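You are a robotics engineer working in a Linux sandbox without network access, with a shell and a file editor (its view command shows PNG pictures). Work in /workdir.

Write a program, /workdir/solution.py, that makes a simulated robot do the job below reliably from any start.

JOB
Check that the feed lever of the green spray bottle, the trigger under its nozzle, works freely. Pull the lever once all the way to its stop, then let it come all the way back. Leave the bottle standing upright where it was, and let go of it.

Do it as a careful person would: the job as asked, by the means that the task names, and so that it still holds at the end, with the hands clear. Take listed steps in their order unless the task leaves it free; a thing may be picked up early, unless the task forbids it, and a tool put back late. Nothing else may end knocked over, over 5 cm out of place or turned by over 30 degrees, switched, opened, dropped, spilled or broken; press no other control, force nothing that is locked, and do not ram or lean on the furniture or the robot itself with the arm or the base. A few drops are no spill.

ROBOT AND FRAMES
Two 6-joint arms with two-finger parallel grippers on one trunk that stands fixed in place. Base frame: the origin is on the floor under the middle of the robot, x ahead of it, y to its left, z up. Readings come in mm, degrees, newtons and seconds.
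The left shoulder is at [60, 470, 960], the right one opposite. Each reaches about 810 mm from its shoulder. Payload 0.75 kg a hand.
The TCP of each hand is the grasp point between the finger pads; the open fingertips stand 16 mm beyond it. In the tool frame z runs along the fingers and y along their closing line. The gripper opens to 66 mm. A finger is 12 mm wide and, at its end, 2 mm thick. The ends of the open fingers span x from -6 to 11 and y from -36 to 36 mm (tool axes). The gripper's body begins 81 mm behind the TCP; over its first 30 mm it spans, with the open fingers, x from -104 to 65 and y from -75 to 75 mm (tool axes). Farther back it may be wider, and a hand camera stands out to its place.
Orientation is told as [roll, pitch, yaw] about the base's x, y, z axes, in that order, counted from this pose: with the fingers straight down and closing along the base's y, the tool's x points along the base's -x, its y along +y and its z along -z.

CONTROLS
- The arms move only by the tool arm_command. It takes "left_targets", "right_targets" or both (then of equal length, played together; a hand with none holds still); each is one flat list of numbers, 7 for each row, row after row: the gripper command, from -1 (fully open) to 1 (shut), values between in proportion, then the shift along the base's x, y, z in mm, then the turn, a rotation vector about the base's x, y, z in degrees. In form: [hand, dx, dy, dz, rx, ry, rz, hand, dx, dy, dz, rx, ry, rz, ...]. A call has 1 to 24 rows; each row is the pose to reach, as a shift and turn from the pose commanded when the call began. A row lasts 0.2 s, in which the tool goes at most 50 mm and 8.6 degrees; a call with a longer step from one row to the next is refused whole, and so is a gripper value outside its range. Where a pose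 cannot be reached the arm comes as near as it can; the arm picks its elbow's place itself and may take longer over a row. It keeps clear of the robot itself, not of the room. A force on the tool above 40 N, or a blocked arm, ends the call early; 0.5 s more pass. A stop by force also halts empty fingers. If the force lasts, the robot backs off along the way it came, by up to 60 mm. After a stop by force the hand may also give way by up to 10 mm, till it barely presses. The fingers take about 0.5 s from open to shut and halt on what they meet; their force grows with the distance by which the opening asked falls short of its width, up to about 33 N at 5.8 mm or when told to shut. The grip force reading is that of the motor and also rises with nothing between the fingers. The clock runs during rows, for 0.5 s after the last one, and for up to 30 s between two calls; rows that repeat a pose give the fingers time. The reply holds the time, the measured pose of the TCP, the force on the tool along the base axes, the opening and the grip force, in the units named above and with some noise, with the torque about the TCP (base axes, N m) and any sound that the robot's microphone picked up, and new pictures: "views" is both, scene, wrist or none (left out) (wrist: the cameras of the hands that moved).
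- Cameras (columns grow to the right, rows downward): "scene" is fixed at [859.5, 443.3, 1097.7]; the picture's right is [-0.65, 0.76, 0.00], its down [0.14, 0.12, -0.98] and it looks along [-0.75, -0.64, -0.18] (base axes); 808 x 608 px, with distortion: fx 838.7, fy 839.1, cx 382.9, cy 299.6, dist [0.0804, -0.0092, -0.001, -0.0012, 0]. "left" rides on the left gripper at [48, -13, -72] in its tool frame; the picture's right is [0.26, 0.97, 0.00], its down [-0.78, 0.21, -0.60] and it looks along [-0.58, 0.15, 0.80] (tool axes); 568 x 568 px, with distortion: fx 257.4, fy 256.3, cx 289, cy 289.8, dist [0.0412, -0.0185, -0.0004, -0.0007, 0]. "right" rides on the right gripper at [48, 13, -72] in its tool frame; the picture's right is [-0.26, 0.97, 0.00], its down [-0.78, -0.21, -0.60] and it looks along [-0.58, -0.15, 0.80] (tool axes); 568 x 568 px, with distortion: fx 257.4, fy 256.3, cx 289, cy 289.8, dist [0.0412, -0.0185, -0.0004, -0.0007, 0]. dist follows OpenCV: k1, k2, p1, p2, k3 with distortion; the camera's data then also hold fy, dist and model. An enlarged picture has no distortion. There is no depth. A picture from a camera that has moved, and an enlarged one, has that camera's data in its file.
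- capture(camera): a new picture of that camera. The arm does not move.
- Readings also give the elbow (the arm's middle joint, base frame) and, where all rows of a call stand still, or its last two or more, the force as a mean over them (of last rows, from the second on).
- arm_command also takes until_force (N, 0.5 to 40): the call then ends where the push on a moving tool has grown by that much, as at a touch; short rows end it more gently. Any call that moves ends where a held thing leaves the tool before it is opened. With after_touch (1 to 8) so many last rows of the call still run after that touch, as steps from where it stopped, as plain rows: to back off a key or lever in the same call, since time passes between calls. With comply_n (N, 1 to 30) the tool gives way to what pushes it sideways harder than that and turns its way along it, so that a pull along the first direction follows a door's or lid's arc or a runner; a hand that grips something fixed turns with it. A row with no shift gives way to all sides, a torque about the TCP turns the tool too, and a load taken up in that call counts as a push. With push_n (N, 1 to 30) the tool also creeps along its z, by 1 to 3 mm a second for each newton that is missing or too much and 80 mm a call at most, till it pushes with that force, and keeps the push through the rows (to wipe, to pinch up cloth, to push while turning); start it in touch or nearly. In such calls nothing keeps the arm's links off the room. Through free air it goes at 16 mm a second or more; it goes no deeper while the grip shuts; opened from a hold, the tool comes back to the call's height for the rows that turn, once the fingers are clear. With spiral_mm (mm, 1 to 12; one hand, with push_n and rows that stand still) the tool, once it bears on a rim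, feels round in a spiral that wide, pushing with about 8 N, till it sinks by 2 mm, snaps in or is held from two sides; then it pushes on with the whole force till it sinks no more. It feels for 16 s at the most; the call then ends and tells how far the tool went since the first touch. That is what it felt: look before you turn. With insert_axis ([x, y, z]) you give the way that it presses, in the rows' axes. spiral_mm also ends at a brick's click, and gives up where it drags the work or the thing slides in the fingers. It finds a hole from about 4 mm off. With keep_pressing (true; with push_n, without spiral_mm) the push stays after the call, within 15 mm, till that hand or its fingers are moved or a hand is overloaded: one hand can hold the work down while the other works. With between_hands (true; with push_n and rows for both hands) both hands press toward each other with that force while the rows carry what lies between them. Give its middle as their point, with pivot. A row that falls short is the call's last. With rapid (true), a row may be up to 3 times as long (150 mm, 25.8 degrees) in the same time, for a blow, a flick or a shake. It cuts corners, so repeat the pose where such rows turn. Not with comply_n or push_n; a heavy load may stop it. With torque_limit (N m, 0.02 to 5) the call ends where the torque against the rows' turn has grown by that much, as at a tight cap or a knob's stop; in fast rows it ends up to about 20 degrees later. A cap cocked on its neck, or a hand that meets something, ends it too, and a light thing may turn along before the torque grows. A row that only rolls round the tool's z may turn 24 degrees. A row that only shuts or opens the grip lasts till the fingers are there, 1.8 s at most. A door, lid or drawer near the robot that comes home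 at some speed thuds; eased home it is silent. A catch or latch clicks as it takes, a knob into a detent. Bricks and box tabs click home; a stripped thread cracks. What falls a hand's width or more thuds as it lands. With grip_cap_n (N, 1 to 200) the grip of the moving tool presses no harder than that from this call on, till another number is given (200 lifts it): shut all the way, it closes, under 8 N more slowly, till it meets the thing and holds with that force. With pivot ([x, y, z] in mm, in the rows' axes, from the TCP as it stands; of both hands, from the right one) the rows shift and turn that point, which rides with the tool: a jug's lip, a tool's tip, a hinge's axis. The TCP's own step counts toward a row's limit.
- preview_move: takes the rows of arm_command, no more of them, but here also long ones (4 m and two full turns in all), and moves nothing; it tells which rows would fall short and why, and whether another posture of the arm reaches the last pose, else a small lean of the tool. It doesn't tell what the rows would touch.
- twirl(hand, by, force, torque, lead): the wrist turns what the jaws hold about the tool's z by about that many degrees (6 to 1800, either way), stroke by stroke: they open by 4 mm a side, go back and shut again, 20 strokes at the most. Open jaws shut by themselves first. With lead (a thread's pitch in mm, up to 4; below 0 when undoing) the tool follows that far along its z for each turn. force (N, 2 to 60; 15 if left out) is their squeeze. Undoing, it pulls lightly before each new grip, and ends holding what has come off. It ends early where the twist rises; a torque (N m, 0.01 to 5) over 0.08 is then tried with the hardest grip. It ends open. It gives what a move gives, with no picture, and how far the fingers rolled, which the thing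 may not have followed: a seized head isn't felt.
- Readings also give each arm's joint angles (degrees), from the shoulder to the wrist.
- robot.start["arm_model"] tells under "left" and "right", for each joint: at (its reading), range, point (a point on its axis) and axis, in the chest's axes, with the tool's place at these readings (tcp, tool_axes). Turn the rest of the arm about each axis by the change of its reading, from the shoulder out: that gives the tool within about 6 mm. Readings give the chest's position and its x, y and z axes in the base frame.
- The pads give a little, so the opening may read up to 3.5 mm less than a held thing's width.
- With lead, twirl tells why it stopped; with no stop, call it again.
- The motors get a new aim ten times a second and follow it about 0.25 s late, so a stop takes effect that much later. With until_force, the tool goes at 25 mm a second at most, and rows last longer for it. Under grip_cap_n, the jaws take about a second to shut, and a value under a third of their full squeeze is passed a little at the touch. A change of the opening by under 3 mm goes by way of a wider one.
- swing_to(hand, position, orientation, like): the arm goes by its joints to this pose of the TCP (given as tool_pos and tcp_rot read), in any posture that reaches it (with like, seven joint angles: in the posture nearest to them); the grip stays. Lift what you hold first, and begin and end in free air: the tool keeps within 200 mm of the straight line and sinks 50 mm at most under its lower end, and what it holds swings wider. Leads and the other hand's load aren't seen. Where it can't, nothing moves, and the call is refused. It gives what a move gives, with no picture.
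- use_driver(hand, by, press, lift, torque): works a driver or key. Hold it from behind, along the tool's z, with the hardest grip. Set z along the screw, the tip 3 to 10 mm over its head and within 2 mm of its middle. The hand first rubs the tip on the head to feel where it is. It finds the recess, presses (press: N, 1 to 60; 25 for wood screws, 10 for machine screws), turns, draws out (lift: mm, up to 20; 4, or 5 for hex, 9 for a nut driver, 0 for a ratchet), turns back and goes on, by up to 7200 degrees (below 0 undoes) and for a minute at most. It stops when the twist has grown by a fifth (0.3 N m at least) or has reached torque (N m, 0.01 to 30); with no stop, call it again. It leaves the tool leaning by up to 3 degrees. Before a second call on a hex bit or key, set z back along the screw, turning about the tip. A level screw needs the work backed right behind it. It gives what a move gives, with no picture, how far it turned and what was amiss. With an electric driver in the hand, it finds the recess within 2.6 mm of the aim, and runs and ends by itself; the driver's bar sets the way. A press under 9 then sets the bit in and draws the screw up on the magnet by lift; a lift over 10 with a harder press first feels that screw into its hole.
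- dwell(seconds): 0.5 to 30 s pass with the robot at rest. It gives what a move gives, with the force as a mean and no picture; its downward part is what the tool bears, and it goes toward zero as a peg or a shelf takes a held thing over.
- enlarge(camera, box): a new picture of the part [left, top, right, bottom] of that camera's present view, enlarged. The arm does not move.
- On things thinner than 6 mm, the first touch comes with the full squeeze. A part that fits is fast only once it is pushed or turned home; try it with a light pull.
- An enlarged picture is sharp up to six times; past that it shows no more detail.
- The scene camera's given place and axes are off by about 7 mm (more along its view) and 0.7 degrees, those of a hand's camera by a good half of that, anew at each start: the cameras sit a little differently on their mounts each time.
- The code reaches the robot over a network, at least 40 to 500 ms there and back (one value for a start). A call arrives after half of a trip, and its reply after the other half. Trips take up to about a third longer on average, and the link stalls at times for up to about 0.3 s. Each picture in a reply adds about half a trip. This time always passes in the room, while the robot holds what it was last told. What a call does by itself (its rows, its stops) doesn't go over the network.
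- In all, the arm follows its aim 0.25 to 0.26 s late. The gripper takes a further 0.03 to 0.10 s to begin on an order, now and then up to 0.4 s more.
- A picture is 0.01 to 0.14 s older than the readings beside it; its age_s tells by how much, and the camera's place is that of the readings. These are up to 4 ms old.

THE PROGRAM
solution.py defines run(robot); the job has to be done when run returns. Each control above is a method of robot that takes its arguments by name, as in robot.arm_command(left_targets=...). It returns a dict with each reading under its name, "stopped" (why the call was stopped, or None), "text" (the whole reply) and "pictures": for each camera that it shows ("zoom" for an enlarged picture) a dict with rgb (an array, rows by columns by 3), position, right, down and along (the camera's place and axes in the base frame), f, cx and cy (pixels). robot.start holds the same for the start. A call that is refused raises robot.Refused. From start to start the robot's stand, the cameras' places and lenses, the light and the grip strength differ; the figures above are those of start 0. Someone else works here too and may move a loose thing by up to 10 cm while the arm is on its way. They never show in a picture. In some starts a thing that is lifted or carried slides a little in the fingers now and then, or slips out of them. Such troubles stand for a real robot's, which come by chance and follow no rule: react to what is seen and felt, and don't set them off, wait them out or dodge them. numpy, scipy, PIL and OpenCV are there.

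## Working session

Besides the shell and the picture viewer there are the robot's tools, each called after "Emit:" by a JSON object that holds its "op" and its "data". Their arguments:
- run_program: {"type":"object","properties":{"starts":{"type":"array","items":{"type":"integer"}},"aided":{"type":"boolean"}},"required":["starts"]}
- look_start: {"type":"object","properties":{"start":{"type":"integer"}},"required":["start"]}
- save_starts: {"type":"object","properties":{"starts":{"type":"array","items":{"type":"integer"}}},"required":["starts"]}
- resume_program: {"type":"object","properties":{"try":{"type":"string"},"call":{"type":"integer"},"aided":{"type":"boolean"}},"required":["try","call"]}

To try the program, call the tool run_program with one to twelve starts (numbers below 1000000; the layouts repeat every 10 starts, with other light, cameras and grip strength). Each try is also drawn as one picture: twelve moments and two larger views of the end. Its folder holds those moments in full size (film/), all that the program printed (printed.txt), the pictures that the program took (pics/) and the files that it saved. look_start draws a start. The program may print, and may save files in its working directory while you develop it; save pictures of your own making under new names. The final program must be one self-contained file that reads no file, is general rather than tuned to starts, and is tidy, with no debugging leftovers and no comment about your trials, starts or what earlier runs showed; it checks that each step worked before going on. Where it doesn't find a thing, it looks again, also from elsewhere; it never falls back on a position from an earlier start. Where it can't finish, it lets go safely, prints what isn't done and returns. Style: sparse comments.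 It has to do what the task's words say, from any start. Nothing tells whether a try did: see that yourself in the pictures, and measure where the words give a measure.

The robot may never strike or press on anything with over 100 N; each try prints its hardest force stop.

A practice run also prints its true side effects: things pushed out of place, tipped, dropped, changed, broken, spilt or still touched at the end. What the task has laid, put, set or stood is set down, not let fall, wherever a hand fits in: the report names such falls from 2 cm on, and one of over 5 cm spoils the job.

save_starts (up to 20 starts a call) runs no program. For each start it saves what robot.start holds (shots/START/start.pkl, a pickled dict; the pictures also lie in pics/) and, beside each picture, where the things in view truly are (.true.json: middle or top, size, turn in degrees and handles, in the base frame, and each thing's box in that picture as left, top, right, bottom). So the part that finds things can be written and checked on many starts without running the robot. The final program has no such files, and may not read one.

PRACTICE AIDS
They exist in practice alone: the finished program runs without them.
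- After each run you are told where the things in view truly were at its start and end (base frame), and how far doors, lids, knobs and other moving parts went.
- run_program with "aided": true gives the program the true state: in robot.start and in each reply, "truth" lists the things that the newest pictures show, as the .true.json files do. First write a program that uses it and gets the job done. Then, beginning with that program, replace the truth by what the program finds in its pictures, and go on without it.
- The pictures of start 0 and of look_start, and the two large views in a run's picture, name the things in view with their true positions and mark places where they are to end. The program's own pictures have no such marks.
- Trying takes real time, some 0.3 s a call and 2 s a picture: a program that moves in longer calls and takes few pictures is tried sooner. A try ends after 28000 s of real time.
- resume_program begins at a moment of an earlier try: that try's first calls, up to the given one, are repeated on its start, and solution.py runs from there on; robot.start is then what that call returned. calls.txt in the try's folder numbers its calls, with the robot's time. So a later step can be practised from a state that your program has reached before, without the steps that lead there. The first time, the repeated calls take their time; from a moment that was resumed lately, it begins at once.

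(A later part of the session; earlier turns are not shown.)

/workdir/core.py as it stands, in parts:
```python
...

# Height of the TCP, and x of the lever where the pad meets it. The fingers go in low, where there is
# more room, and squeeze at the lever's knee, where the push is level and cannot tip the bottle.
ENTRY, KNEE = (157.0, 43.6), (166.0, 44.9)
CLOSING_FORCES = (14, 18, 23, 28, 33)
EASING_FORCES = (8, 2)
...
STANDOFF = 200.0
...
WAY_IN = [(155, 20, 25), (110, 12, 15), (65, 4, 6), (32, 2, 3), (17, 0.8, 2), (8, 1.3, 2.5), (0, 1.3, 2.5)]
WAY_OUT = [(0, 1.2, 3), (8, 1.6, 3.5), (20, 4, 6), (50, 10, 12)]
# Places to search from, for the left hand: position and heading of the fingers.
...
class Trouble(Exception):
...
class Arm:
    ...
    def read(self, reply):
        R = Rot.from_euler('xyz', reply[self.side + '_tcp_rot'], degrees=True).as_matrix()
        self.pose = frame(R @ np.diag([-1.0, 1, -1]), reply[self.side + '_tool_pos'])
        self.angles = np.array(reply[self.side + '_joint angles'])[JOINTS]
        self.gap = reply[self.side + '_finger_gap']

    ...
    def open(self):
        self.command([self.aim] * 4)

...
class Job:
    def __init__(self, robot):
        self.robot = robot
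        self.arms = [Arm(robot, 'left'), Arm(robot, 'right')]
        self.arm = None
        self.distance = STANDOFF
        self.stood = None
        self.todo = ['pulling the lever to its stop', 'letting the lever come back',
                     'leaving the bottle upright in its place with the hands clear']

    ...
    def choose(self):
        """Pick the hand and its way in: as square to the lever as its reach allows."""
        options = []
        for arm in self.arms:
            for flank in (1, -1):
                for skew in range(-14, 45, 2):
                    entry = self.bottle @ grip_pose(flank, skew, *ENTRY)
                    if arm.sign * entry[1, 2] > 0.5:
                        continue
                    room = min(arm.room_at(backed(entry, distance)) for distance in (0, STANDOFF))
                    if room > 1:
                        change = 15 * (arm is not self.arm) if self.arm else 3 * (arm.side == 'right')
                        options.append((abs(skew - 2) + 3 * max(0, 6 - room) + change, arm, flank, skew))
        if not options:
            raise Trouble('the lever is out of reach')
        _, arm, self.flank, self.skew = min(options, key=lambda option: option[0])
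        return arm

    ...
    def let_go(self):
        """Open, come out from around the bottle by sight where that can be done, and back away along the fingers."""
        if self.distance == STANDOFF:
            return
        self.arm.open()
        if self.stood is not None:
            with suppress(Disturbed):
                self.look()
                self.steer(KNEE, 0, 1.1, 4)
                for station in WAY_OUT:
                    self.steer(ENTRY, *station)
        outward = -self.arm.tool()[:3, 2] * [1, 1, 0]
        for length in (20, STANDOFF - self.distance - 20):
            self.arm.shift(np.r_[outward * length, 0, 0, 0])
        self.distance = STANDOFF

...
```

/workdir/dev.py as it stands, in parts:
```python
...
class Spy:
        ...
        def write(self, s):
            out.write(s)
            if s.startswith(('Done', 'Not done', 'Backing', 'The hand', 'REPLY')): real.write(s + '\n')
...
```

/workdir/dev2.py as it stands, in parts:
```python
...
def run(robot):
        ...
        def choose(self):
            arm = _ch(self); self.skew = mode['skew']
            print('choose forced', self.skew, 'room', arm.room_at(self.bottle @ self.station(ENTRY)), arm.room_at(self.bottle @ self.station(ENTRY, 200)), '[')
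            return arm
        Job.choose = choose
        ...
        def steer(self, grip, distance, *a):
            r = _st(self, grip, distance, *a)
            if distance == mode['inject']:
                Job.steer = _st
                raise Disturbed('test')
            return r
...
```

```bash
cd /workdir && for s in 9; do echo == $s; cut -c1-230 runs/014_start$s/trace.txt | head -60; done
```

```text
== 9
choose left skew 2 room 22.9 [508.7  49.3 953.1]
choose forced 34 room 21.51035421918212 32.621938735941825 [
mount [ 0.  -2.  -3.7  0.   0.1  0.2] 0.9
 10.8 q0.15 [  67.1    5.4 -198.5   -2.5   -1.6   -0.7] gap 66.0 F 0.0 lever 0.0 [523.3  61.2 946.6] h 2.8 ye 0.0  | true -0.0 pv [545.0, 50.0, 983.0] yaw 180.0 tilt 0
choose left skew 2 room 22.7 [523.3  61.2 946.6]
choose forced 34 room 18.383829205795564 28.47559861539014 [
 16.4 q0.97 [   8.1   -0.7 -155.8    0.7    1.3    0.6] gap 66.0 F 0.1 lever 0.0 [521.4  61.1 943.9] h 2.6 ye 0.0  | true -0.0 pv [545.0, 50.0, 983.0] yaw 180.0 tilt 0
 18.8 q0.97 [  -1.5   -1.9 -111.     0.2    0.4    0.6] gap 66.0 F 0.1 lever 0.0 [519.6  60.3 944.3] h 2.5 ye 0.0  | true -0.0 pv [545.0, 50.0, 983.0] yaw 180.0 tilt 0
 21.2 q0.96 [ -1.4   0.4 -64.6   0.2   0.    0.5] gap 66.0 F 0.1 lever -0.0 [515.7  58.1 944. ] h -0.1 ye 2.4  | true -0.0 pv [545.0, 50.0, 983.0] yaw 180.0 tilt 0
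 23.5 q0.95 [ -2.7  -0.9 -32.6   0.3  -0.2   0.1] gap 66.0 F 0.1 lever 0.0 [515.3  58.7 944. ] h -0.4 ye 2.6  | true -0.0 pv [545.0, 50.0, 983.0] yaw 180.0 tilt 0
 25.5 q0.96 [ -1.1   0.  -17.    0.   -0.1   0.3] gap 66.0 F 0.0 lever 0.0 [515.4  58.7 944.1] h -0.3 ye 2.5  | true -0.0 pv [545.0, 50.0, 983.0] yaw 180.0 tilt 0
 27.3 q0.94 [ 0.1 -1.  -8.3  0.   0.1 -0.1] gap 66.0 F 0.0 lever 0.0 [515.5  58.6 944. ] h -0.3 ye 2.5  | true -0.0 pv [545.0, 50.0, 983.0] yaw 180.0 tilt 0
 29.2 q0.91 [-1.4  0.6 -0.1  0.   0.  -0.1] gap 66.0 F 0.1 lever 0.0 [515.5  58.9 944.1] h -0.3 ye 2.5  | true -0.0 pv [545.0, 50.0, 983.0] yaw 180.0 tilt 0
 31.0 q0.86 [ 7.4 -0.8  2.2 -0.  -0.1 -0. ] gap 66.0 F 0.1 lever 0.0 [515.5  58.7 944.2] h -0.2 ye 2.5 [-0. -0.] | true -0.0 pv [545.0, 50.0, 983.0] yaw 180.0 tilt 0
REPLY stopped in row 1 (left hand): the held thing left the tool; the commanded pose is now the measured one []
Backing off, as a finger slid off.
 36.5 q0.01 [ 8.   5.6 -3.9 18.1 -1.3  0.8] gap 65.5 F 0.0 lever -0.0 [524.2  59.2 943.9] h -18.8 ye 2.5 [-0.1 -0. ] | true -0.0 pv [552.0, 39.0, 983.0] yaw 162.0 tilt 0
 40.3 q0.87 [13.6  2.7  3.8 -1.7  1.1  0.8] gap 65.7 F 0.7 lever -0.0 [525.2  59.6 944.1] h -18.8 ye 2.5 [-0.7 -0. ] | true -0.0 pv [552.0, 40.0, 983.0] yaw 162.0 tilt 0
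 42.2 q0.82 [9.9 2.2 3.1 0.3 0.1 0.9] gap 65.7 F 0.1 lever -0.0 [526.1  61.7 944.5] h -19.5 ye 2.5 [-1.3  0.4] | true -0.0 pv [553.0, 42.0, 983.0] yaw 161.0 tilt 1
 44.0 q0.90 [-0.  -2.3  1.4  0.4 -0.2  0.4] gap 65.7 F 0.1 lever 0.0 [524.7  59.9 944.2] h -19.8 ye 2.5 [-0.3 -0. ] | true -0.0 pv [552.0, 39.0, 983.0] yaw 161.0 tilt 0
 46.0 q0.91 [-1.9 -1.  -1.1  0.3  0.  -0.4] gap 65.7 F 0.1 lever 0.0 [524.4  59.8 944.4] h -19.8 ye 2.5 [-0.3 -0. ] | true -0.0 pv [552.0, 39.0, 983.0] yaw 161.0 tilt 0
 47.8 q0.91 [-1.9  0.7 -7.1 -0.4 -0.3 -0.2] gap 65.7 F 0.0 lever -0.0 [524.5  59.5 944.6] h -19.7 ye 2.5 [-0.2 -0. ] | true -0.0 pv [552.0, 39.0, 983.0] yaw 161.0 tilt 0
 49.9 q0.91 [  1.3   0.2 -20.3   0.    0.3   0. ] gap 65.7 F 0.1 lever 0.0 [524.6  59.5 944.6] h -19.6 ye 2.5 [-0.1 -0.1] | true -0.0 pv [552.0, 39.0, 983.0] yaw 161.0 tilt 0
 52.1 q0.94 [  1.4   0.  -49.7   0.1   0.4  -0.1] gap 65.7 F 0.1 lever 0.0 [524.5  59.6 944.6] h -19.4 ye 2.5 [-0.1 -0.3] | true -0.0 pv [552.0, 39.0, 983.0] yaw 161.0 tilt 0
choose left skew 6 room 10.1 [517.5  50.2 953.1]
choose forced 34 room 24.986120200845747 36.94117106031819 [
mount [-0.1 -2.  -3.6  0.   0.1  0.2] 0.89
 64.9 q0.00 [  71.2    2.3 -192.    -3.4   -0.1   -1.1] gap 65.7 F 0.0 lever -0.0 [533.5  58.7 950.3] h -16.6 ye 0.0  | true -0.0 pv [552.0, 39.0, 983.0] yaw 161.0 tilt 0
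choose left skew 4 room 8.0 [533.5  58.7 950.3]
choose forced 34 room 23.953833166220306 35.99408889174485 [
 70.8 q0.95 [  -2.6    1.7 -158.5    0.1    0.3   -0.1] gap 65.7 F 0.0 lever -0.0 [531.   59.1 947.2] h -16.6 ye 0.0  | true -0.0 pv [552.0, 39.0, 983.0] yaw 161.0 tilt 0
 73.5 q0.96 [  -3.1   -1.5 -111.5    0.    -0.1    0.3] gap 65.7 F 0.0 lever -0.0 [529.2  58.8 947. ] h -16.7 ye 0.0  | true -0.0 pv [552.0, 39.0, 983.0] yaw 161.0 tilt 0
 75.8 q0.95 [ -2.7  -0.3 -63.7   0.4  -0.5   0.3] gap 65.7 F 0.1 lever 0.0 [524.8  58.2 946.5] h -19.3 ye 2.2  | true -0.0 pv [552.0, 39.0, 983.0] yaw 161.0 tilt 0
 78.1 q0.97 [ -2.3   1.8 -33.   -0.2  -0.4   0.4] gap 65.7 F 0.1 lever 0.0 [524.8  58.4 946.2] h -19.5 ye 2.5  | true -0.0 pv [552.0, 39.0, 983.0] yaw 161.0 tilt 0
 80.1 q0.96 [ -0.7   0.1 -16.5   0.4  -0.1   0.1] gap 65.7 F 0.2 lever -0.0 [524.7  58.9 946.2] h -19.6 ye 2.4  | true -0.0 pv [552.0, 39.0, 983.0] yaw 161.0 tilt 0
 82.0 q0.95 [-1.1 -0.6 -8.1  0.1  0.1  0.1] gap 65.7 F 0.0 lever 0.0 [525.   58.6 946.3] h -19.7 ye 2.4  | true -0.0 pv [552.0, 39.0, 983.0] yaw 161.0 tilt 0
 83.8 q0.94 [ 1.3 -1.2  0.1  0.1  0.2 -0.2] gap 65.7 F 0.0 lever 0.0 [524.9  58.8 946.2] h -19.7 ye 2.4  | true -0.0 pv [552.0, 39.0, 983.0] yaw 161.0 tilt 0
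 85.6 q0.94 [ 1.   1.1  0.4 -0.5 -0.6 -0.5] gap 65.7 F 0.1 lever 0.0 [525.1  58.5 946.5] h -19.6 ye 2.4 [-0.  -0.1] | true -0.0 pv [552.0, 39.0, 983.0] yaw 161.0 tilt 0
 87.6 q0.89 [ 9.5 -1.7  2.  -0.2  0.2 -0.2] gap 65.7 F 0.1 lever -0.0 [525.   58.6 946.1] h -19.5 ye 2.4 [0.  0.1] | true -0.0 pv [552.0, 39.0, 983.0] yaw 161.0 tilt 0
Backing off, as a finger slid off.
choose right skew -6 room 6.5 [526.   53.5 953. ]
choose forced 34 room -69.75911549204761 -1 [
REPLY None ['right hand out of reach, approached as far as the arm can: row 3 (row 3: joint 6 at its end (1 is at the shoulder); short by 4.0 mm and 6.0 degrees)']
mount [-0.6  2.6  5.3  0.  -0.3  0.2] 0.89
121.3 q0.76 [ 208.    52.5 -206.2   44.4   -5.7  -42. ] gap 66.2 F 0.2 lever -0.0 [532.4  51.7 938.4] h -42.7 ye 0.0  | true -0.0 pv [553.0, 30.0, 983.0] yaw 136.0 tilt 0
choose left skew 30 room 7.0 [532.4  51.7 938.4]
choose forced 34 room -46.56874021964151 14.650496113309359 [
REPLY None ['right hand out of reach, approached as far as the arm can: row 19 (row 19: the arm is stretched; short by 5.0 mm and 7.0 degrees)']
REPLY None ['right hand out of reach, approached as far as the arm can: row 1 (row 1: the arm is stretched; short by 4.0 mm and 7.0 degrees)']
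REPLY None ['left hand out of reach, approached as far as the arm can: row 10 (row 10: joint 5 at its end (1 is at the shoulder); short by 5.0 mm and 5.0 degrees)']
REPLY None ['left hand out of reach, approached as far as the arm can: row 1 (row 1: joint 5 at its end (1 is at the shoulder); short by 6.0 mm and 7.0 degrees)']
mount [-0.1 -2.  -3.6  0.   0.1  0.2] 0.89
132.5 q0.67 [ 215.8 -116.6 -232.   111.2   -5.2 -105. ] gap 65.9 F 0.1 lever -0.0 [514.1  42.  939.2] h -44.6 ye 0.0  | true -0.0 pv [553.0, 30.0, 983.0] yaw 136.0 tilt 0
choose right skew -8 room 9.3 [514.1  42.  939.2]
choose forced 34 room 15.574960452016683 -1 [
REPLY None ['left hand out of reach, approached as far as the arm can: row 1 (row 1: joint 5 at its end (1 is at the shoulder); short by 7.0 mm and 0.0 degrees)']
REPLY None ['right hand out of reach, approached as far as the arm can: row 1 (row 1: the arm is stretched; short by 10.0 mm and 0.0 degrees)']
REPLY None ['right hand out of reach, approached as far as the arm can: row 11 (row 11: joint 6 at its end (1 is at the shoulder); short by 4.0 mm and 5.0 degrees)']
mount [-0.6  2.6  5.3  0.  -0.4  0.2] 0.89
144.2 q0.58 [ 344.6   48.8 -199.7   36.7   -6.4  -35. ] gap 66.2 F 0.1 lever -0.0 [538.6  44.5 942.9] h -42.1 ye 0.0  | true -0.0 pv [553.0, 30.0, 983.0] yaw 136.0 tilt 0
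```

```bash
cd /workdir && python3 - <<'EOF'
s = open('core.py').read()
s = s.replace('''# Height of the TCP, and x of the lever where the pad meets it. The fingers go in low, where there is
# more room, and squeeze at the lever's knee, where the push is level and cannot tip the bottle.
ENTRY, KNEE = (157.0, 43.6), (166.0, 44.9)
''', '''# Height of the TCP, and x of the lever there. The fingers go in low, where there is more room, squeeze at
# the lever's knee, where the push is level, and come out under the lever, where they cannot drag it.
ENTRY, KNEE, UNDER = (157.0, 43.6), (166.0, 44.9), (141.0, 41.0)
SKEWS = range(-14, 25, 2)
''')
s = s.replace('''WAY_OUT = [(0, 1.2, 3), (8, 1.6, 3.5), (20, 4, 6), (50, 10, 12)]''', '''WAY_OUT = [(0, 3, 3), (50, 10, 12)]''')
s = s.replace("for skew in range(-14, 45, 2):", "for skew in SKEWS:")
s = s.replace("self.steer(ENTRY, *station)", "self.steer(UNDER, *station)")
open('core.py', 'w').write(s)
d = open('dev2.py').read()
import re
d = re.sub(r"MODES = \{.*?\}\}?\n_run2", "MODES = {0: dict(), 1: dict(), 2: dict(), 3: dict(skew=-14), 4: dict(skew=-8), 5: dict(skew=8), 6: dict(skew=14), 7: dict(skew=14), 8: dict(skew=20), 9: dict(skew=24), 10: dict(skew=24), 11: dict(skew=28)}\n_run2", d, flags=re.S)
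d = d.replace("arm = _ch(self); self.skew = mode['skew']", "arm = _ch(self)\n            if arm.side == 'right': raise Trouble('test over')\n            self.skew = mode['skew']")
open('dev2.py', 'w').write(d)
EOF
head -5 dev2.py; cat core.py dev.py dev2.py > solution.py
```

```text
import os, re
MODES = {0: dict(), 1: dict(), 2: dict(), 3: dict(skew=-14), 4: dict(skew=-8), 5: dict(skew=8), 6: dict(skew=14), 7: dict(skew=14), 8: dict(skew=20), 9: dict(skew=24), 10: dict(skew=24), 11: dict(skew=28)}
_run2 = run
def run(robot):
```

Emit:
{"op": "run_program", "data": {"starts": [0,1,2,3,4,5,6,7,8,9,10,11], "aided": true}}

```text
start 0: the program ran to its end; ended at 69 s after 47 calls; force stops 0; side effects: none; picture: runs/015_start0/film.png
truly, at the start (base frame, mm): degreaser spray bottle trigger middle [549.0, 50.0, 960.0], turned to -0.0 degrees (shut 0.0, open 20.0); degreaser spray bottle middle [519.0, 50.0, 892.0], turned 180.0 degrees; spanner middle [680.0, 220.0, 784.0], turned -84.0 degrees
truly, at the end (base frame, mm): degreaser spray bottle trigger middle [550.0, 50.0, 960.0], turned to -0.0 degrees (shut 0.0, open 20.0); degreaser spray bottle middle [519.0, 50.0, 892.0], turned -180.0 degrees; spanner middle [680.0, 220.0, 784.0], turned -84.0 degrees; wire brush middle [675.0, -69.0, 794.0], turned 83.0 degrees; near left strap middle [877.0, 134.0, 805.0], turned to 0.0 degrees (shut 0.0, open 50.0)
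truly, parts that move: degreaser spray bottle trigger turns from 0 (shut) to 20 (open) degrees: -0 at the start, -0 to 20 on the way, -0 at the end; near left strap turns from 0 (shut) to 50 (open) degrees: 0 at the start, 0 to 0 on the way, 0 at the end
{}
Done: the lever went to its stop and came all the way back; the bottle stands in its place.

start 1: the program ran to its end; ended at 60 s after 49 calls; force stops 0; side effects: none; picture: runs/015_start1/film.png
truly, at the start (base frame, mm): degreaser spray bottle trigger middle [549.0, 0.0, 960.0], turned to -0.0 degrees (shut 0.0, open 20.0); degreaser spray bottle middle [518.0, 0.0, 892.0], turned 180.0 degrees; spanner middle [680.0, 170.0, 784.0], turned -84.0 degrees; wire brush middle [675.0, -119.0, 794.0], turned 83.0 degrees
truly, at the end (base frame, mm): degreaser spray bottle trigger middle [552.0, 1.0, 960.0], turned to -0.0 degrees (shut 0.0, open 20.0); degreaser spray bottle middle [521.0, 0.0, 892.0], turned -179.0 degrees; spanner middle [680.0, 170.0, 784.0], turned -84.0 degrees; wire brush middle [675.0, -119.0, 794.0], turned 83.0 degrees; steel test plate middle [450.0, 550.0, 783.0], turned -87.0 degrees; near left strap middle [877.0, 84.0, 805.0], turned to 0.0 degrees (shut 0.0, open 50.0)
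truly, parts that move: degreaser spray bottle trigger turns from 0 (shut) to 20 (open) degrees: -0 at the start, -0 to 20 on the way, -0 at the end; near left strap turns from 0 (shut) to 50 (open) degrees: 0 at the start, 0 to 0 on the way, 0 at the end
{}
Done: the lever went to its stop and came all the way back; the bottle stands in its place.

start 2: the program ran to its end; ended at 65 s after 51 calls; force stops 0; side effects: none; picture: runs/015_start2/film.png
truly, at the start (base frame, mm): degreaser spray bottle trigger middle [599.0, 0.0, 960.0], turned to -0.0 degrees (shut 0.0, open 20.0); degreaser spray bottle middle [568.0, 0.0, 892.0], turned 180.0 degrees
truly, at the end (base frame, mm): degreaser spray bottle trigger middle [603.0, 1.0, 960.0], turned to -0.0 degrees (shut 0.0, open 20.0); spanner middle [730.0, 170.0, 784.0], turned -84.0 degrees; degreaser spray bottle middle [573.0, 1.0, 892.0], turned -179.0 degrees; wire brush middle [725.0, -119.0, 794.0], turned 83.0 degrees; near left strap middle [927.0, 84.0, 805.0], turned to 0.0 degrees (shut 0.0, open 50.0)
truly, parts that move: degreaser spray bottle trigger turns from 0 (shut) to 20 (open) degrees: -0 at the start, -0 to 20 on the way, -0 at the end; near left strap turns from 0 (shut) to 50 (open) degrees: 0 at the start, 0 to 0 on the way, 0 at the end
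{}
Done: the lever went to its stop and came all the way back; the bottle stands in its place.

start 3: the program ran to its end; ended at 59 s after 49 calls; force stops 0; side effects: none; picture: runs/015_start3/film.png
truly, at the start (base frame, mm): degreaser spray bottle trigger middle [549.0, 50.0, 960.0], turned to -0.0 degrees (shut 0.0, open 20.0); degreaser spray bottle middle [518.0, 50.0, 892.0], turned -180.0 degrees; wire brush middle [675.0, -69.0, 794.0], turned 83.0 degrees; sanding block middle [670.0, -330.0, 795.0], turned -98.0 degrees
truly, at the end (base frame, mm): degreaser spray bottle trigger middle [553.0, 50.0, 960.0], turned to -0.0 degrees (shut 0.0, open 20.0); spanner middle [680.0, 220.0, 784.0], turned -84.0 degrees; degreaser spray bottle middle [522.0, 49.0, 892.0], turned -178.0 degrees; wire brush middle [675.0, -69.0, 794.0], turned 83.0 degrees; near left strap middle [877.0, 134.0, 805.0], turned to 0.0 degrees (shut 0.0, open 50.0); sanding block middle [670.0, -330.0, 795.0], turned -98.0 degrees
truly, parts that move: degreaser spray bottle trigger turns from 0 (shut) to 20 (open) degrees: -0 at the start, -0 to 20 on the way, -0 at the end; near left strap turns from 0 (shut) to 50 (open) degrees: 0 at the start, 0 to 0 on the way, 0 at the end
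{'skew': -14}
Done: the lever went to its stop and came all the way back; the bottle stands in its place.

start 4: the program ran to its end; ended at 65 s after 47 calls; force stops 0; side effects: none; picture: runs/015_start4/film.png
truly, at the start (base frame, mm): degreaser spray bottle trigger middle [549.0, 0.0, 960.0], turned to -0.0 degrees (shut 0.0, open 20.0); degreaser spray bottle middle [518.0, 0.0, 892.0], turned 180.0 degrees
truly, at the end (base frame, mm): degreaser spray bottle trigger middle [551.0, -1.0, 960.0], turned to -0.0 degrees (shut 0.0, open 20.0); spanner middle [680.0, 170.0, 784.0], turned -84.0 degrees; degreaser spray bottle middle [521.0, -1.0, 892.0], turned -180.0 degrees; wire brush middle [675.0, -119.0, 794.0], turned 83.0 degrees; near left strap middle [877.0, 84.0, 805.0], turned to 0.0 degrees (shut 0.0, open 50.0)
truly, parts that move: degreaser spray bottle trigger turns from 0 (shut) to 20 (open) degrees: -0 at the start, -0 to 20 on the way, -0 at the end; near left strap turns from 0 (shut) to 50 (open) degrees: 0 at the start, 0 to 0 on the way, 0 at the end
{'skew': -8}
Done: the lever went to its stop and came all the way back; the bottle stands in its place.

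start 5: the program ran to its end; ended at 57 s after 45 calls; force stops 0; side effects: none; picture: runs/015_start5/film.png
truly, at the start (base frame, mm): degreaser spray bottle trigger middle [599.0, 0.0, 960.0], turned to -0.0 degrees (shut 0.0, open 20.0); degreaser spray bottle middle [568.0, 0.0, 892.0], turned 180.0 degrees
truly, at the end (base frame, mm): degreaser spray bottle trigger middle [604.0, 1.0, 960.0], turned to -0.0 degrees (shut 0.0, open 20.0); degreaser spray bottle middle [574.0, 1.0, 892.0], turned -180.0 degrees; spanner middle [730.0, 170.0, 784.0], turned -84.0 degrees; wire brush middle [725.0, -119.0, 794.0], turned 83.0 degrees; near left strap middle [927.0, 84.0, 805.0], turned to 0.0 degrees (shut 0.0, open 50.0); near left strap nut middle [942.0, 107.0, 812.0], turned -90.0 degrees
truly, parts that move: degreaser spray bottle trigger turns from 0 (shut) to 20 (open) degrees: -0 at the start, -0 to 20 on the way, -0 at the end; near left strap turns from 0 (shut) to 50 (open) degrees: 0 at the start, 0 to 0 on the way, 0 at the end
{'skew': 8}
Done: the lever went to its stop and came all the way back; the bottle stands in its place.

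start 6: the program ran to its end; ended at 67 s after 43 calls; force stops 0; side effects: none; picture: runs/015_start6/film.png
truly, at the start (base frame, mm): degreaser spray bottle trigger middle [549.0, 50.0, 960.0], turned to -0.0 degrees (shut 0.0, open 20.0); degreaser spray bottle middle [519.0, 50.0, 892.0], turned 180.0 degrees; spanner middle [680.0, 220.0, 784.0], turned -84.0 degrees
truly, at the end (base frame, mm): degreaser spray bottle trigger middle [555.0, 51.0, 960.0], turned to -0.0 degrees (shut 0.0, open 20.0); degreaser spray bottle middle [525.0, 51.0, 892.0], turned 179.0 degrees; spanner middle [680.0, 220.0, 784.0], turned -84.0 degrees; steel test plate middle [450.0, 600.0, 783.0], turned -87.0 degrees; wire brush middle [675.0, -69.0, 794.0], turned 83.0 degrees; near left strap middle [877.0, 134.0, 805.0], turned to 0.0 degrees (shut 0.0, open 50.0)
truly, parts that move: degreaser spray bottle trigger turns from 0 (shut) to 20 (open) degrees: -0 at the start, -0 to 20 on the way, -0 at the end; near left strap turns from 0 (shut) to 50 (open) degrees: 0 at the start, 0 to 0 on the way, 0 at the end
{'skew': 14}
Done: the lever went to its stop and came all the way back; the bottle stands in its place.

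start 7: the program ran to its end; ended at 58 s after 47 calls; force stops 0; side effects: none; picture: runs/015_start7/film.png
truly, at the start (base frame, mm): degreaser spray bottle trigger middle [549.0, 0.0, 960.0], turned to -0.0 degrees (shut 0.0, open 20.0); degreaser spray bottle middle [518.0, 0.0, 892.0], turned -180.0 degrees; wire brush middle [675.0, -119.0, 794.0], turned 83.0 degrees; spanner middle [680.0, 170.0, 784.0], turned -84.0 degrees
truly, at the end (base frame, mm): degreaser spray bottle trigger middle [556.0, 1.0, 960.0], turned to -0.0 degrees (shut 0.0, open 20.0); degreaser spray bottle middle [525.0, 2.0, 892.0], turned 180.0 degrees; spanner middle [680.0, 170.0, 784.0], turned -84.0 degrees; wire brush middle [675.0, -119.0, 794.0], turned 83.0 degrees; near left strap middle [877.0, 84.0, 805.0], turned to 0.0 degrees (shut 0.0, open 50.0)
truly, parts that move: degreaser spray bottle trigger turns from 0 (shut) to 20 (open) degrees: -0 at the start, -0 to 20 on the way, -0 at the end; near left strap turns from 0 (shut) to 50 (open) degrees: 0 at the start, 0 to 0 on the way, 0 at the end
{'skew': 14}
Done: the lever went to its stop and came all the way back; the bottle stands in its place.

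start 8: the program ran to its end; ended at 64 s after 45 calls; force stops 0; side effects: none; picture: runs/015_start8/film.png
truly, at the start (base frame, mm): degreaser spray bottle trigger middle [599.0, 0.0, 960.0], turned to -0.0 degrees (shut 0.0, open 20.0); degreaser spray bottle middle [568.0, 0.0, 892.0], turned -180.0 degrees
truly, at the end (base frame, mm): degreaser spray bottle trigger middle [608.0, 1.0, 960.0], turned to -0.0 degrees (shut 0.0, open 20.0); degreaser spray bottle middle [577.0, 2.0, 892.0], turned 179.0 degrees; spanner middle [730.0, 170.0, 784.0], turned -84.0 degrees; wire brush middle [725.0, -119.0, 794.0], turned 83.0 degrees; near left strap middle [927.0, 84.0, 805.0], turned to 0.0 degrees (shut 0.0, open 50.0)
truly, parts that move: degreaser spray bottle trigger turns from 0 (shut) to 20 (open) degrees: -0 at the start, -0 to 20 on the way, -0 at the end; near left strap turns from 0 (shut) to 50 (open) degrees: 0 at the start, 0 to 0 on the way, 0 at the end
{'skew': 20}
Done: the lever went to its stop and came all the way back; the bottle stands in its place.

start 9: the program ran to its end; ended at 59 s after 45 calls; force stops 0; side effects: none; picture: runs/015_start9/film.png
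truly, at the start (base frame, mm): degreaser spray bottle trigger middle [549.0, 50.0, 960.0], turned to -0.0 degrees (shut 0.0, open 20.0); degreaser spray bottle middle [519.0, 50.0, 892.0], turned 180.0 degrees; wire brush middle [675.0, -69.0, 794.0], turned 83.0 degrees
truly, at the end (base frame, mm): degreaser spray bottle trigger middle [554.0, 50.0, 960.0], turned to -0.0 degrees (shut 0.0, open 20.0); degreaser spray bottle middle [523.0, 51.0, 892.0], turned 178.0 degrees; spanner middle [680.0, 220.0, 784.0], turned -84.0 degrees; wire brush middle [675.0, -69.0, 794.0], turned 83.0 degrees
truly, parts that move: degreaser spray bottle trigger turns from 0 (shut) to 20 (open) degrees: -0 at the start, -0 to 20 on the way, -0 at the end; near left strap turns from 0 (shut) to 50 (open) degrees: 0 at the start, 0 to 0 on the way, 0 at the end
{'skew': 24}
Done: the lever went to its stop and came all the way back; the bottle stands in its place.

start 10: the program ran to its end; ended at 59 s after 45 calls; force stops 0; side effects: none; picture: runs/015_start10/film.png
truly, at the start (base frame, mm): degreaser spray bottle trigger middle [549.0, 50.0, 960.0], turned to -0.0 degrees (shut 0.0, open 20.0); degreaser spray bottle middle [518.0, 50.0, 892.0], turned -180.0 degrees; spanner middle [680.0, 220.0, 784.0], turned -84.0 degrees; steel test plate middle [450.0, 600.0, 783.0], turned -87.0 degrees
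truly, at the end (base frame, mm): degreaser spray bottle trigger middle [554.0, 51.0, 960.0], turned to -0.0 degrees (shut 0.0, open 20.0); degreaser spray bottle middle [523.0, 51.0, 892.0], turned 179.0 degrees; spanner middle [680.0, 220.0, 784.0], turned -84.0 degrees; wire brush middle [675.0, -69.0, 794.0], turned 83.0 degrees
truly, parts that move: degreaser spray bottle trigger turns from 0 (shut) to 20 (open) degrees: -0 at the start, -0 to 20 on the way, -0 at the end; near left strap turns from 0 (shut) to 50 (open) degrees: 0 at the start, 0 to 0 on the way, 0 at the end
{'skew': 24}
Done: the lever went to its stop and came all the way back; the bottle stands in its place.

start 11: the program ran to its end; ended at 72 s after 51 calls; force stops 0; side effects: none; picture: runs/015_start11/film.png
truly, at the start (base frame, mm): degreaser spray bottle trigger middle [549.0, 0.0, 960.0], turned to -0.0 degrees (shut 0.0, open 20.0); degreaser spray bottle middle [518.0, 0.0, 892.0], turned 180.0 degrees; spanner middle [680.0, 170.0, 784.0], turned -84.0 degrees; steel test plate middle [450.0, 550.0, 783.0], turned -87.0 degrees
truly, at the end (base frame, mm): degreaser spray bottle trigger middle [553.0, 3.0, 960.0], turned to -0.0 degrees (shut 0.0, open 20.0); degreaser spray bottle middle [523.0, 5.0, 892.0], turned 177.0 degrees; spanner middle [680.0, 170.0, 784.0], turned -84.0 degrees; wire brush middle [675.0, -119.0, 794.0], turned 83.0 degrees; steel test plate middle [450.0, 550.0, 783.0], turned -87.0 degrees
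truly, parts that move: degreaser spray bottle trigger turns from 0 (shut) to 20 (open) degrees: -0 at the start, -0 to 20 on the way, -0 at the end; near left strap turns from 0 (shut) to 50 (open) degrees: 0 at the start, 0 to 0 on the way, 0 at the end
{'skew': 28}
Done: the lever went to its stop and came all the way back; the bottle stands in its place.
```

```bash
cd /workdir && python3 summ.py 015 | sed 's/room [0-9. ]*//' ; for s in 0 8 11; do echo == $s; cut -c1-210 runs/015_start$s/trace.txt | tail -n 13; done
```

```text
tart0 left skew 2 ['0.95'] n 12/3/5 in y -1.1..0.6 grip [ 7.8 -0.1  0. ] full gap 52.9 F 19.2 lev 19.6 rear 31.1 h 8.3 lean 0.9 dyaw 1.7 ye 2.4 qmin 0.85
tart1 left skew 2 ['0.95'] n 12/3/6 in y -0.2..0.6 grip [ 8.9 -0.6 -0.1] full gap 52.8 F 19.1 lev 19.6 rear 31.0 h 8.2 lean 2.0 dyaw 2.1 ye 5.6 qmin 0.90
tart2 left skew 2 ['0.95'] n 12/4/6 in y 0.3..0.9 grip [ 9.7 -1.4 -0.5] full gap 53.0 F 25.1 lev 19.6 rear 31.0 h 9.6 lean 0.6 dyaw 2.9 ye 1.0 qmin 0.90
tart3 forced -14 ['0.95'] n 10/4/7 in y -0.4..0.1 grip [10.1 -0.6  0.4] full gap 52.2 F 26.9 lev 19.7 rear 30.6 h 9.2 lean 0.7 dyaw 2.6 ye -1.5 qmin 0.93
tart4 forced -8 ['0.97'] n 9/3/8 in y -0.6..1.0 grip [ 9.4 -0.5  0. ] full gap 53.3 F 19.6 lev 19.6 rear 30.8 h 9.1 lean 0.7 dyaw 1.0 ye -2.7 qmin 0.82
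tart5 forced 8 ['0.89'] n 10/3/6 in y 0.4..0.5 grip [ 9.9 -0.7 -0.1] full gap 53.4 F 18.3 lev 19.4 rear 31.1 h 10.1 lean 1.0 dyaw 2.1 ye 0.6 qmin 0.84
tart6 forced 14 ['0.95'] n 9/3/6 in y 0.4..1.0 grip [10.  -1.4  0.9] full gap 53.4 F 19.7 lev 19.5 rear 30.5 h 10.1 lean 1.5 dyaw -1.2 ye -0.3 qmin 0.83
tart7 forced 14 ['0.94'] n 10/3/7 in y -0.8..0.2 grip [ 8.7 -0.9  1.6] full gap 52.9 F 19.7 lev 19.5 rear 30.5 h 8.4 lean 1.9 dyaw -0.6 ye 1.7 qmin 0.83
tart8 forced 20 ['0.97'] n 10/3/6 in y -0.2..0.7 grip [ 7.7 -0.   0.3] full gap 51.0 F 23.1 lev 19.5 rear 29.2 h 7.8 lean 2.2 dyaw -2.0 ye -0.5 qmin 0.88
tart9 forced 24 ['0.9'] n 10/3/6 in y -0.6..1.2 grip [ 9.5 -0.4  0.4] full gap 50.3 F 19.6 lev 19.5 rear 28.0 h 10.0 lean 0.8 dyaw -1.2 ye 2.5 qmin 0.78
tart10 forced 24 ['0.95'] n 9/3/7 in y -0.0..0.6 grip [ 7.9 -0.3  1.6] full gap 49.6 F 21.2 lev 19.3 rear 27.8 h 7.9 lean 1.2 dyaw -1.2 ye 2.2 qmin 0.89
tart11 forced 28 ['0.91'] n 12/3/7 in y -0.1..0.2 grip [ 9.3 -1.8  1.5] full gap 49.1 F 19.9 lev 19.4 rear 27.2 h 9.5 lean 2.4 dyaw -1.6 ye 5.9 qmin 0.73
== 0
 33.8 q0.93 [ 4.9 -1.1  0.2 -0.  -0.3  0.2] gap 66.0 F 0.1 lever 0.0 [515.7  56.2 944.4] h 0.2 ye 2.4 [0.  0.1] | true -0.0 pv [545.0, 50.0, 983.0] yaw 180.0 tilt 0
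 36.0 q0.93 [ 8.8  0.9 -0.7  0.1  0.2 -0.7] gap 66.0 F 0.1 lever 0.0 [516.   56.1 944.4] h 0.2 ye 2.4 [0. 0.] | true -0.0 pv [545.0, 50.0, 983.0] yaw 180.0 tilt 0
 38.3 q0.92 [11.1 -1.8  0.5  0.2 -0.2  0.8] gap 66.0 F 0.1 lever 0.0 [515.9  56.3 944.5] h 0.1 ye 2.4 [-0.   0.1] | true -0.0 pv [545.0, 50.0, 983.0] yaw -180.0 tilt 0
 40.6 q0.94 [ 7.8 -0.1  0.   0.2 -0.3 -0.3] gap 66.0 F 0.0 lever 0.0 [516.   56.  944.3] h 0.2 ye 2.4 [0.  0.1] | true -0.0 pv [545.0, 50.0, 983.0] yaw -180.0 tilt 0
 44.7 q0.93 [ 8.4  2.4  0.2  0.1 -0.2 -1.1] gap 58.1 F 10.8 lever 10.8 [517.5  55.8 944.5] h -0.1 ye 2.4 [ 0.1 -0.1] | true 11.0 pv [547.0, 49.0, 983.0] yaw 180.0 tilt 0
 46.8 q0.93 [ 8.3  4.7  0.1  0.1 -0.3 -1.4] gap 52.9 F 16.5 lever 19.6 [519.2  55.6 944.5] h -0.3 ye 2.4 [ 0.1 -0.1] | true 20.0 pv [548.0, 49.0, 983.0] yaw 179.0 tilt 0
 48.9 q0.94 [ 8.3  4.7  0.1  0.1 -0.2 -1.4] gap 52.9 F 19.2 lever 19.6 [519.5  55.5 944.9] h -0.3 ye 2.4 [ 0.1 -0.7] | true 20.0 pv [548.0, 49.0, 984.0] yaw 179.0 tilt 1
 54.2 q0.93 [ 9.5  0.   0.3 -0.3 -0.2 -0.1] gap 65.9 F 0.0 lever 0.2 [516.6  56.8 944.3] h 0.4 ye 2.4 [-0.  0.] | true -0.0 pv [546.0, 50.0, 983.0] yaw -180.0 tilt 0
 56.3 q0.93 [ 9.6  0.2  0.3 -0.2 -0.2 -0.1] gap 65.9 F 0.1 lever 0.0 [516.6  56.7 944.3] h 0.4 ye 2.4 [-0.  0.] | true -0.0 pv [546.0, 50.0, 983.0] yaw -180.0 tilt 0
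 59.0 q0.93 [-14.2   1.4   0.1   0.2   0.5   0.1] gap 65.9 F 0.0 lever 0.0 [516.   56.5 944. ] h 0.1 ye 2.4 [0.1 0.1] | true -0.0 pv [546.0, 50.0, 983.0] yaw -180.0 tilt 0
 62.0 q0.95 [-14.7   1.7 -50.1   0.2  -0.   -0.3] gap 65.9 F 0.1 lever -0.0 [515.7  56.4 943.9] h -0.1 ye 2.4 [ 0.1 -0.1] | true -0.0 pv [546.0, 50.0, 983.0] yaw -180.0 tilt 0
 68.3 q0.90 [ -12.4   -6.2 -199.7   -2.     1.    -0.6] gap 65.9 F 0.0 lever -0.0 [515.6  56.9 943.1] h 1.9 ye 2.4 [ 0.8 -0.5] | true -0.0 pv [546.0, 50.0, 983.0] yaw -180.0 tilt 0
Done: the lever went to its stop and came all the way back; the bottle stands in its place.
== 8
 31.5 q0.95 [-1.2  0.7 -8.5 -0.1  0.1  0.2] gap 66.1 F 0.1 lever 0.0 [554.4  -4.8 943.4] h -0.5 ye -0.5  | true -0.0 pv [595.0, 0.0, 983.0] yaw -180.0 tilt 0
 33.6 q0.93 [-0.2 -0.2  0.7  0.1 -0.   0.2] gap 66.1 F 0.1 lever -0.0 [554.   -4.6 942.9] h -0.6 ye -0.5  | true -0.0 pv [595.0, 0.0, 983.0] yaw -180.0 tilt 0
 35.7 q0.92 [ 7.7 -0.   0.3  0.1 -0.5 -0.1] gap 66.1 F 0.0 lever -0.0 [555.   -4.8 943. ] h -0.6 ye -0.5 [-0. -0.] | true -0.0 pv [595.0, 0.0, 983.0] yaw -180.0 tilt 0
 39.5 q0.92 [ 7.9  1.4 -0.9  2.3 -0.7 -2. ] gap 55.5 F 10.9 lever 11.4 [555.6  -5.  943.8] h -3.1 ye -0.5 [ 0.2 -1.4] | true 11.7 pv [595.0, -2.0, 985.0] yaw 177.0 tilt 1
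 41.4 q0.92 [ 7.8  3.7 -1.7  4.1 -1.  -2.4] gap 51.0 F 17.4 lever 19.5 [557.7  -4.8 944.1] h -5.0 ye -0.5 [ 0.1 -2.2] | true 20.0 pv [596.0, -3.0, 985.0] yaw 176.0 tilt 2
 43.3 q0.93 [ 7.8  3.7 -1.7  4.1 -1.1 -2.4] gap 51.0 F 23.1 lever 19.5 [557.7  -4.7 944.1] h -5.0 ye -0.5 [ 0.1 -2.2] | true 20.0 pv [596.0, -3.0, 985.0] yaw 176.0 tilt 2
 48.4 q0.93 [ 8.3  0.7 -0.4  1.3 -0.9 -2.2] gap 66.2 F 0.1 lever -0.0 [557.2  -3.5 944.1] h -1.8 ye -0.5 [ 0.1 -2.1] | true -0.0 pv [596.0, 1.0, 985.0] yaw 179.0 tilt 2
 50.3 q0.95 [ 8.5  0.7 -0.5  1.3 -0.8 -2.2] gap 66.2 F 0.1 lever -0.0 [557.2  -3.6 944. ] h -1.9 ye -0.5 [ 0.2 -2.1] | true -0.0 pv [596.0, 0.0, 985.0] yaw 179.0 tilt 2
 52.5 q0.94 [10.2 -0.7  0.1  0.   0.1 -0.3] gap 66.2 F 0.0 lever -0.0 [563.1  -2.9 942.8] h -1.9 ye -0.5 [ 0. -0.] | true -0.0 pv [603.0, 1.0, 983.0] yaw 179.0 tilt 0
 55.0 q0.88 [-13.5   1.7  -1.3   0.1   0.4   0.2] gap 66.2 F 0.1 lever 0.0 [562.4  -2.8 942.9] h -2.0 ye -0.5 [-0.   0.1] | true -0.0 pv [603.0, 1.0, 983.0] yaw 179.0 tilt 0
 57.9 q0.95 [-12.6   1.2 -51.1  -0.3   0.3   0.1] gap 66.2 F 0.0 lever 0.0 [562.6  -3.3 943.1] h -1.9 ye -0.5 [-0.2 -0.1] | true -0.0 pv [603.0, 1.0, 983.0] yaw 179.0 tilt 0
 63.9 q0.95 [  -1.5    2.1 -199.4    0.9    0.9    0.1] gap 66.2 F 0.1 lever 0.0 [562.6  -2.6 942.7] h -2.6 ye -0.5 [0.3 0.1] | true -0.0 pv [603.0, 1.0, 983.0] yaw 179.0 tilt 0
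Done: the lever went to its stop and came all the way back; the bottle stands in its place.
== 11
 38.4 q0.90 [11.1 -1.9  1.8 -0.1  0.5  0.6] gap 65.9 F 0.0 lever 0.0 [527.2  24.5 948.9] h -0.5 ye 5.9 [-0.   0.1] | true -0.0 pv [545.0, 0.0, 983.0] yaw 180.0 tilt 0
 40.5 q0.90 [ 9.3 -1.8  1.5  0.   0.3 -0.3] gap 65.9 F 0.0 lever 0.0 [526.2  24.8 948.6] h -0.5 ye 5.9 [ 0. -0.] | true -0.0 pv [544.0, 0.0, 983.0] yaw -180.0 tilt 0
 44.8 q0.90 [ 9.7  0.5  0.   2.7  0.8 -1.8] gap 54.0 F 11.8 lever 10.9 [528.7  25.  948.9] h -3.0 ye 5.9 [ 0.9 -0.9] | true 11.3 pv [546.0, -2.0, 984.0] yaw 177.0 tilt 1
 46.8 q0.87 [ 9.6  2.6 -1.   5.1  0.8 -2.2] gap 49.2 F 14.0 lever 19.3 [530.7  25.2 949. ] h -5.5 ye 5.9 [ 1.2 -1.2] | true 20.0 pv [547.0, -3.0, 984.0] yaw 175.0 tilt 2
 48.7 q0.90 [ 9.5  2.6 -1.   5.1  0.8 -2.2] gap 49.1 F 19.9 lever 19.4 [530.8  25.3 949. ] h -5.4 ye 5.9 [ 1.3 -1.3] | true 20.0 pv [547.0, -3.0, 984.0] yaw 175.0 tilt 2
 54.2 q0.90 [10.9  1.3  1.7  2.8  0.5 -0.6] gap 65.8 F 0.1 lever 0.0 [530.4  28.9 948.3] h -3.0 ye 5.9 [ 0.3 -0.3] | true -0.0 pv [548.0, 3.0, 983.0] yaw 177.0 tilt 0
 56.1 q0.89 [11.   1.3  1.7  2.9  0.5 -0.6] gap 65.8 F 0.3 lever 0.0 [530.4  28.9 948.4] h -3.2 ye 5.9 [ 0.2 -0.3] | true -0.0 pv [548.0, 3.0, 983.0] yaw 177.0 tilt 0
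 58.2 q0.91 [ 5.9  0.7  1.3  0.1 -0.   0.1] gap 65.8 F 0.0 lever 0.0 [531.5  29.9 948.2] h -3.2 ye 5.9 [-0.  -0.1] | true -0.0 pv [549.0, 3.0, 983.0] yaw 177.0 tilt 0
 60.4 q0.89 [ 5.6 -0.8  0.9 -0.2 -0.4  0. ] gap 65.8 F 0.1 lever 0.0 [531.7  30.1 948.9] h -3.3 ye 5.9 [-0.  -0.1] | true -0.0 pv [549.0, 3.0, 983.0] yaw 177.0 tilt 0
 62.7 q0.73 [-16.2   2.2  -4.2   0.3  -0.3  -0.2] gap 65.8 F 0.0 lever 0.0 [533.2  30.8 947.8] h -3.2 ye 5.9 [ 0.  -0.1] | true -0.0 pv [549.0, 3.0, 983.0] yaw 177.0 tilt 0
 65.5 q0.89 [ -6.8   2.5 -49.5  -0.4   0.5  -0.3] gap 65.8 F 0.1 lever 0.0 [533.3  30.5 947.9] h -3.0 ye 5.9 [ 0.2 -0.6] | true -0.0 pv [549.0, 3.0, 983.0] yaw 177.0 tilt 0
 71.5 q0.92 [   7.6    0.3 -196.8   -0.7    2.    -2.3] gap 65.8 F 0.0 lever 0.0 [532.7  30.9 945.9] h -2.1 ye 5.9 [ 1.5 -1.9] | true -0.0 pv [549.0, 3.0, 983.0] yaw 177.0 tilt 0
Done: the lever went to its stop and came all the way back; the bottle stands in its place.
```

```bash
cd /workdir && python3 - <<'EOF'
s = open('core.py').read()
s = s.replace("SKEWS = range(-14, 25, 2)\n", "# Angles of the fingers to the bottle's side at which friction still holds the lever.\nSKEWS = range(-14, 29, 2)\n")
s = s.replace('''        self.arm = None
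        self.distance = STANDOFF
        self.stood = None
''', '''        self.arm = self.flank = self.skew = None
        self.bottle = self.stood = self.lever = None
        self.distance = STANDOFF
''')
open('core.py', 'w').write(s)
EOF
python3 -m pyflakes core.py 2>&1 | head; awk 'length>120' core.py | wc -l; grep -n '#' core.py; python3 - <<'EOF'
import ast,collections,re
src=open('/workdir/core.py').read(); t=ast.parse(src)
names=[n.name for n in ast.walk(t) if isinstance(n,(ast.FunctionDef,ast.ClassDef))]+[x.id for n in t.body if isinstance(n,ast.Assign) for tt in n.targets for x in ast.walk(tt) if isinstance(x,ast.Name)]
names+=[n.attr for n in ast.walk(t) if isinstance(n,ast.Attribute) and isinstance(n.ctx,ast.Store)]
print([n for n in set(names) if len(re.findall(r'\b'+n+r'\b',src))<2])
EOF
sed -n 20,48p core.py
```

```text
python3.13: No module named pyflakes
0
10:# The bottle, in mm: origin on the neck's axis at the foot, x toward the nozzle, z up.
11:# Round parts are rows of (z, half length[, half width]), flat ones outlines of (x, z).
26:# Corners of a finger in the tool frame, y counted outward from half the opening.
32:# Height of the TCP, and x of the lever there. The fingers go in low, where there is more room, squeeze at
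33:# the lever's knee, where the push is level, and come out under the lever, where they cannot drag it.
35:# Angles of the fingers to the bottle's side at which friction still holds the lever.
44:# Stations: distance from the grip, and how far off (across the jaws, otherwise) the hand may leave each.
47:# Places to search from, for the left hand: position and heading of the fingers.
663:            # The way that the hand is seen to go, against the way read, tells how far off its heading is read.
['run']
        (-36.2, 185.1), (-33.3, 182.7)]
HINGE = np.array([35.0, 0, 203])
NECK = np.array([0, 0, 162.0])
STROKE = 20.0
GREEN, ORANGE, WHITE = range(3)

# Corners of a finger in the tool frame, y counted outward from half the opening.
FINGER = np.array([(8.3, -0.06, 15.9), (-1.45, -0.19, 15.8), (-24.8, 6.24, -48), (18.26, 5.84, -38),
                   (8.3, 1.77, 15.9), (17.3, 21.63, -29.7)])
FINGER_EDGES = [(0, 1, 6), (1, 2, 30), (0, 3, 16), (4, 5, 20)]
OPEN = 66.0

# Height of the TCP, and x of the lever there. The fingers go in low, where there is more room, squeeze at
# the lever's knee, where the push is level, and come out under the lever, where they cannot drag it.
ENTRY, KNEE, UNDER = (157.0, 43.6), (166.0, 44.9), (141.0, 41.0)
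# Angles of the fingers to the bottle's side at which friction still holds the lever.
SKEWS = range(-14, 29, 2)
CLOSING_FORCES = (14, 18, 23, 28, 33)
EASING_FORCES = (8, 2)

JOINTS = [0, 1, 3, 4, 5, 6]
SLACK = np.array([0.28, 2.65, 1.1, 0.4, 0.5, 0.35])

STANDOFF = 200.0
# Stations: distance from the grip, and how far off (across the jaws, otherwise) the hand may leave each.
WAY_IN = [(155, 20, 25), (110, 12, 15), (65, 4, 6), (32, 2, 3), (17, 0.8, 2), (8, 1.3, 2.5), (0, 1.3, 2.5)]
WAY_OUT = [(0, 3, 3), (50, 10, 12)]
# Places to search from, for the left hand: position and heading of the fingers.
LOOKOUTS = [((400, 330, 1080), -55), ((330, 230, 1120), -20), ((520, 380, 1080), -85)]
```

```bash
cd /workdir && python3 - <<'EOF'
s = open('core.py').read()
s = s.replace("JOINTS = [0, 1, 3, 4, 5, 6]\n", "# The readings that belong to real joints, and the degrees that friction takes from each on a reversal.\nJOINTS = [0, 1, 3, 4, 5, 6]\n")
open('core.py', 'w').write(s)
EOF
cp core.py core_v4.py; cp core.py solution.py; python3 -c "import solution" && echo ok
```

```text
ok
```

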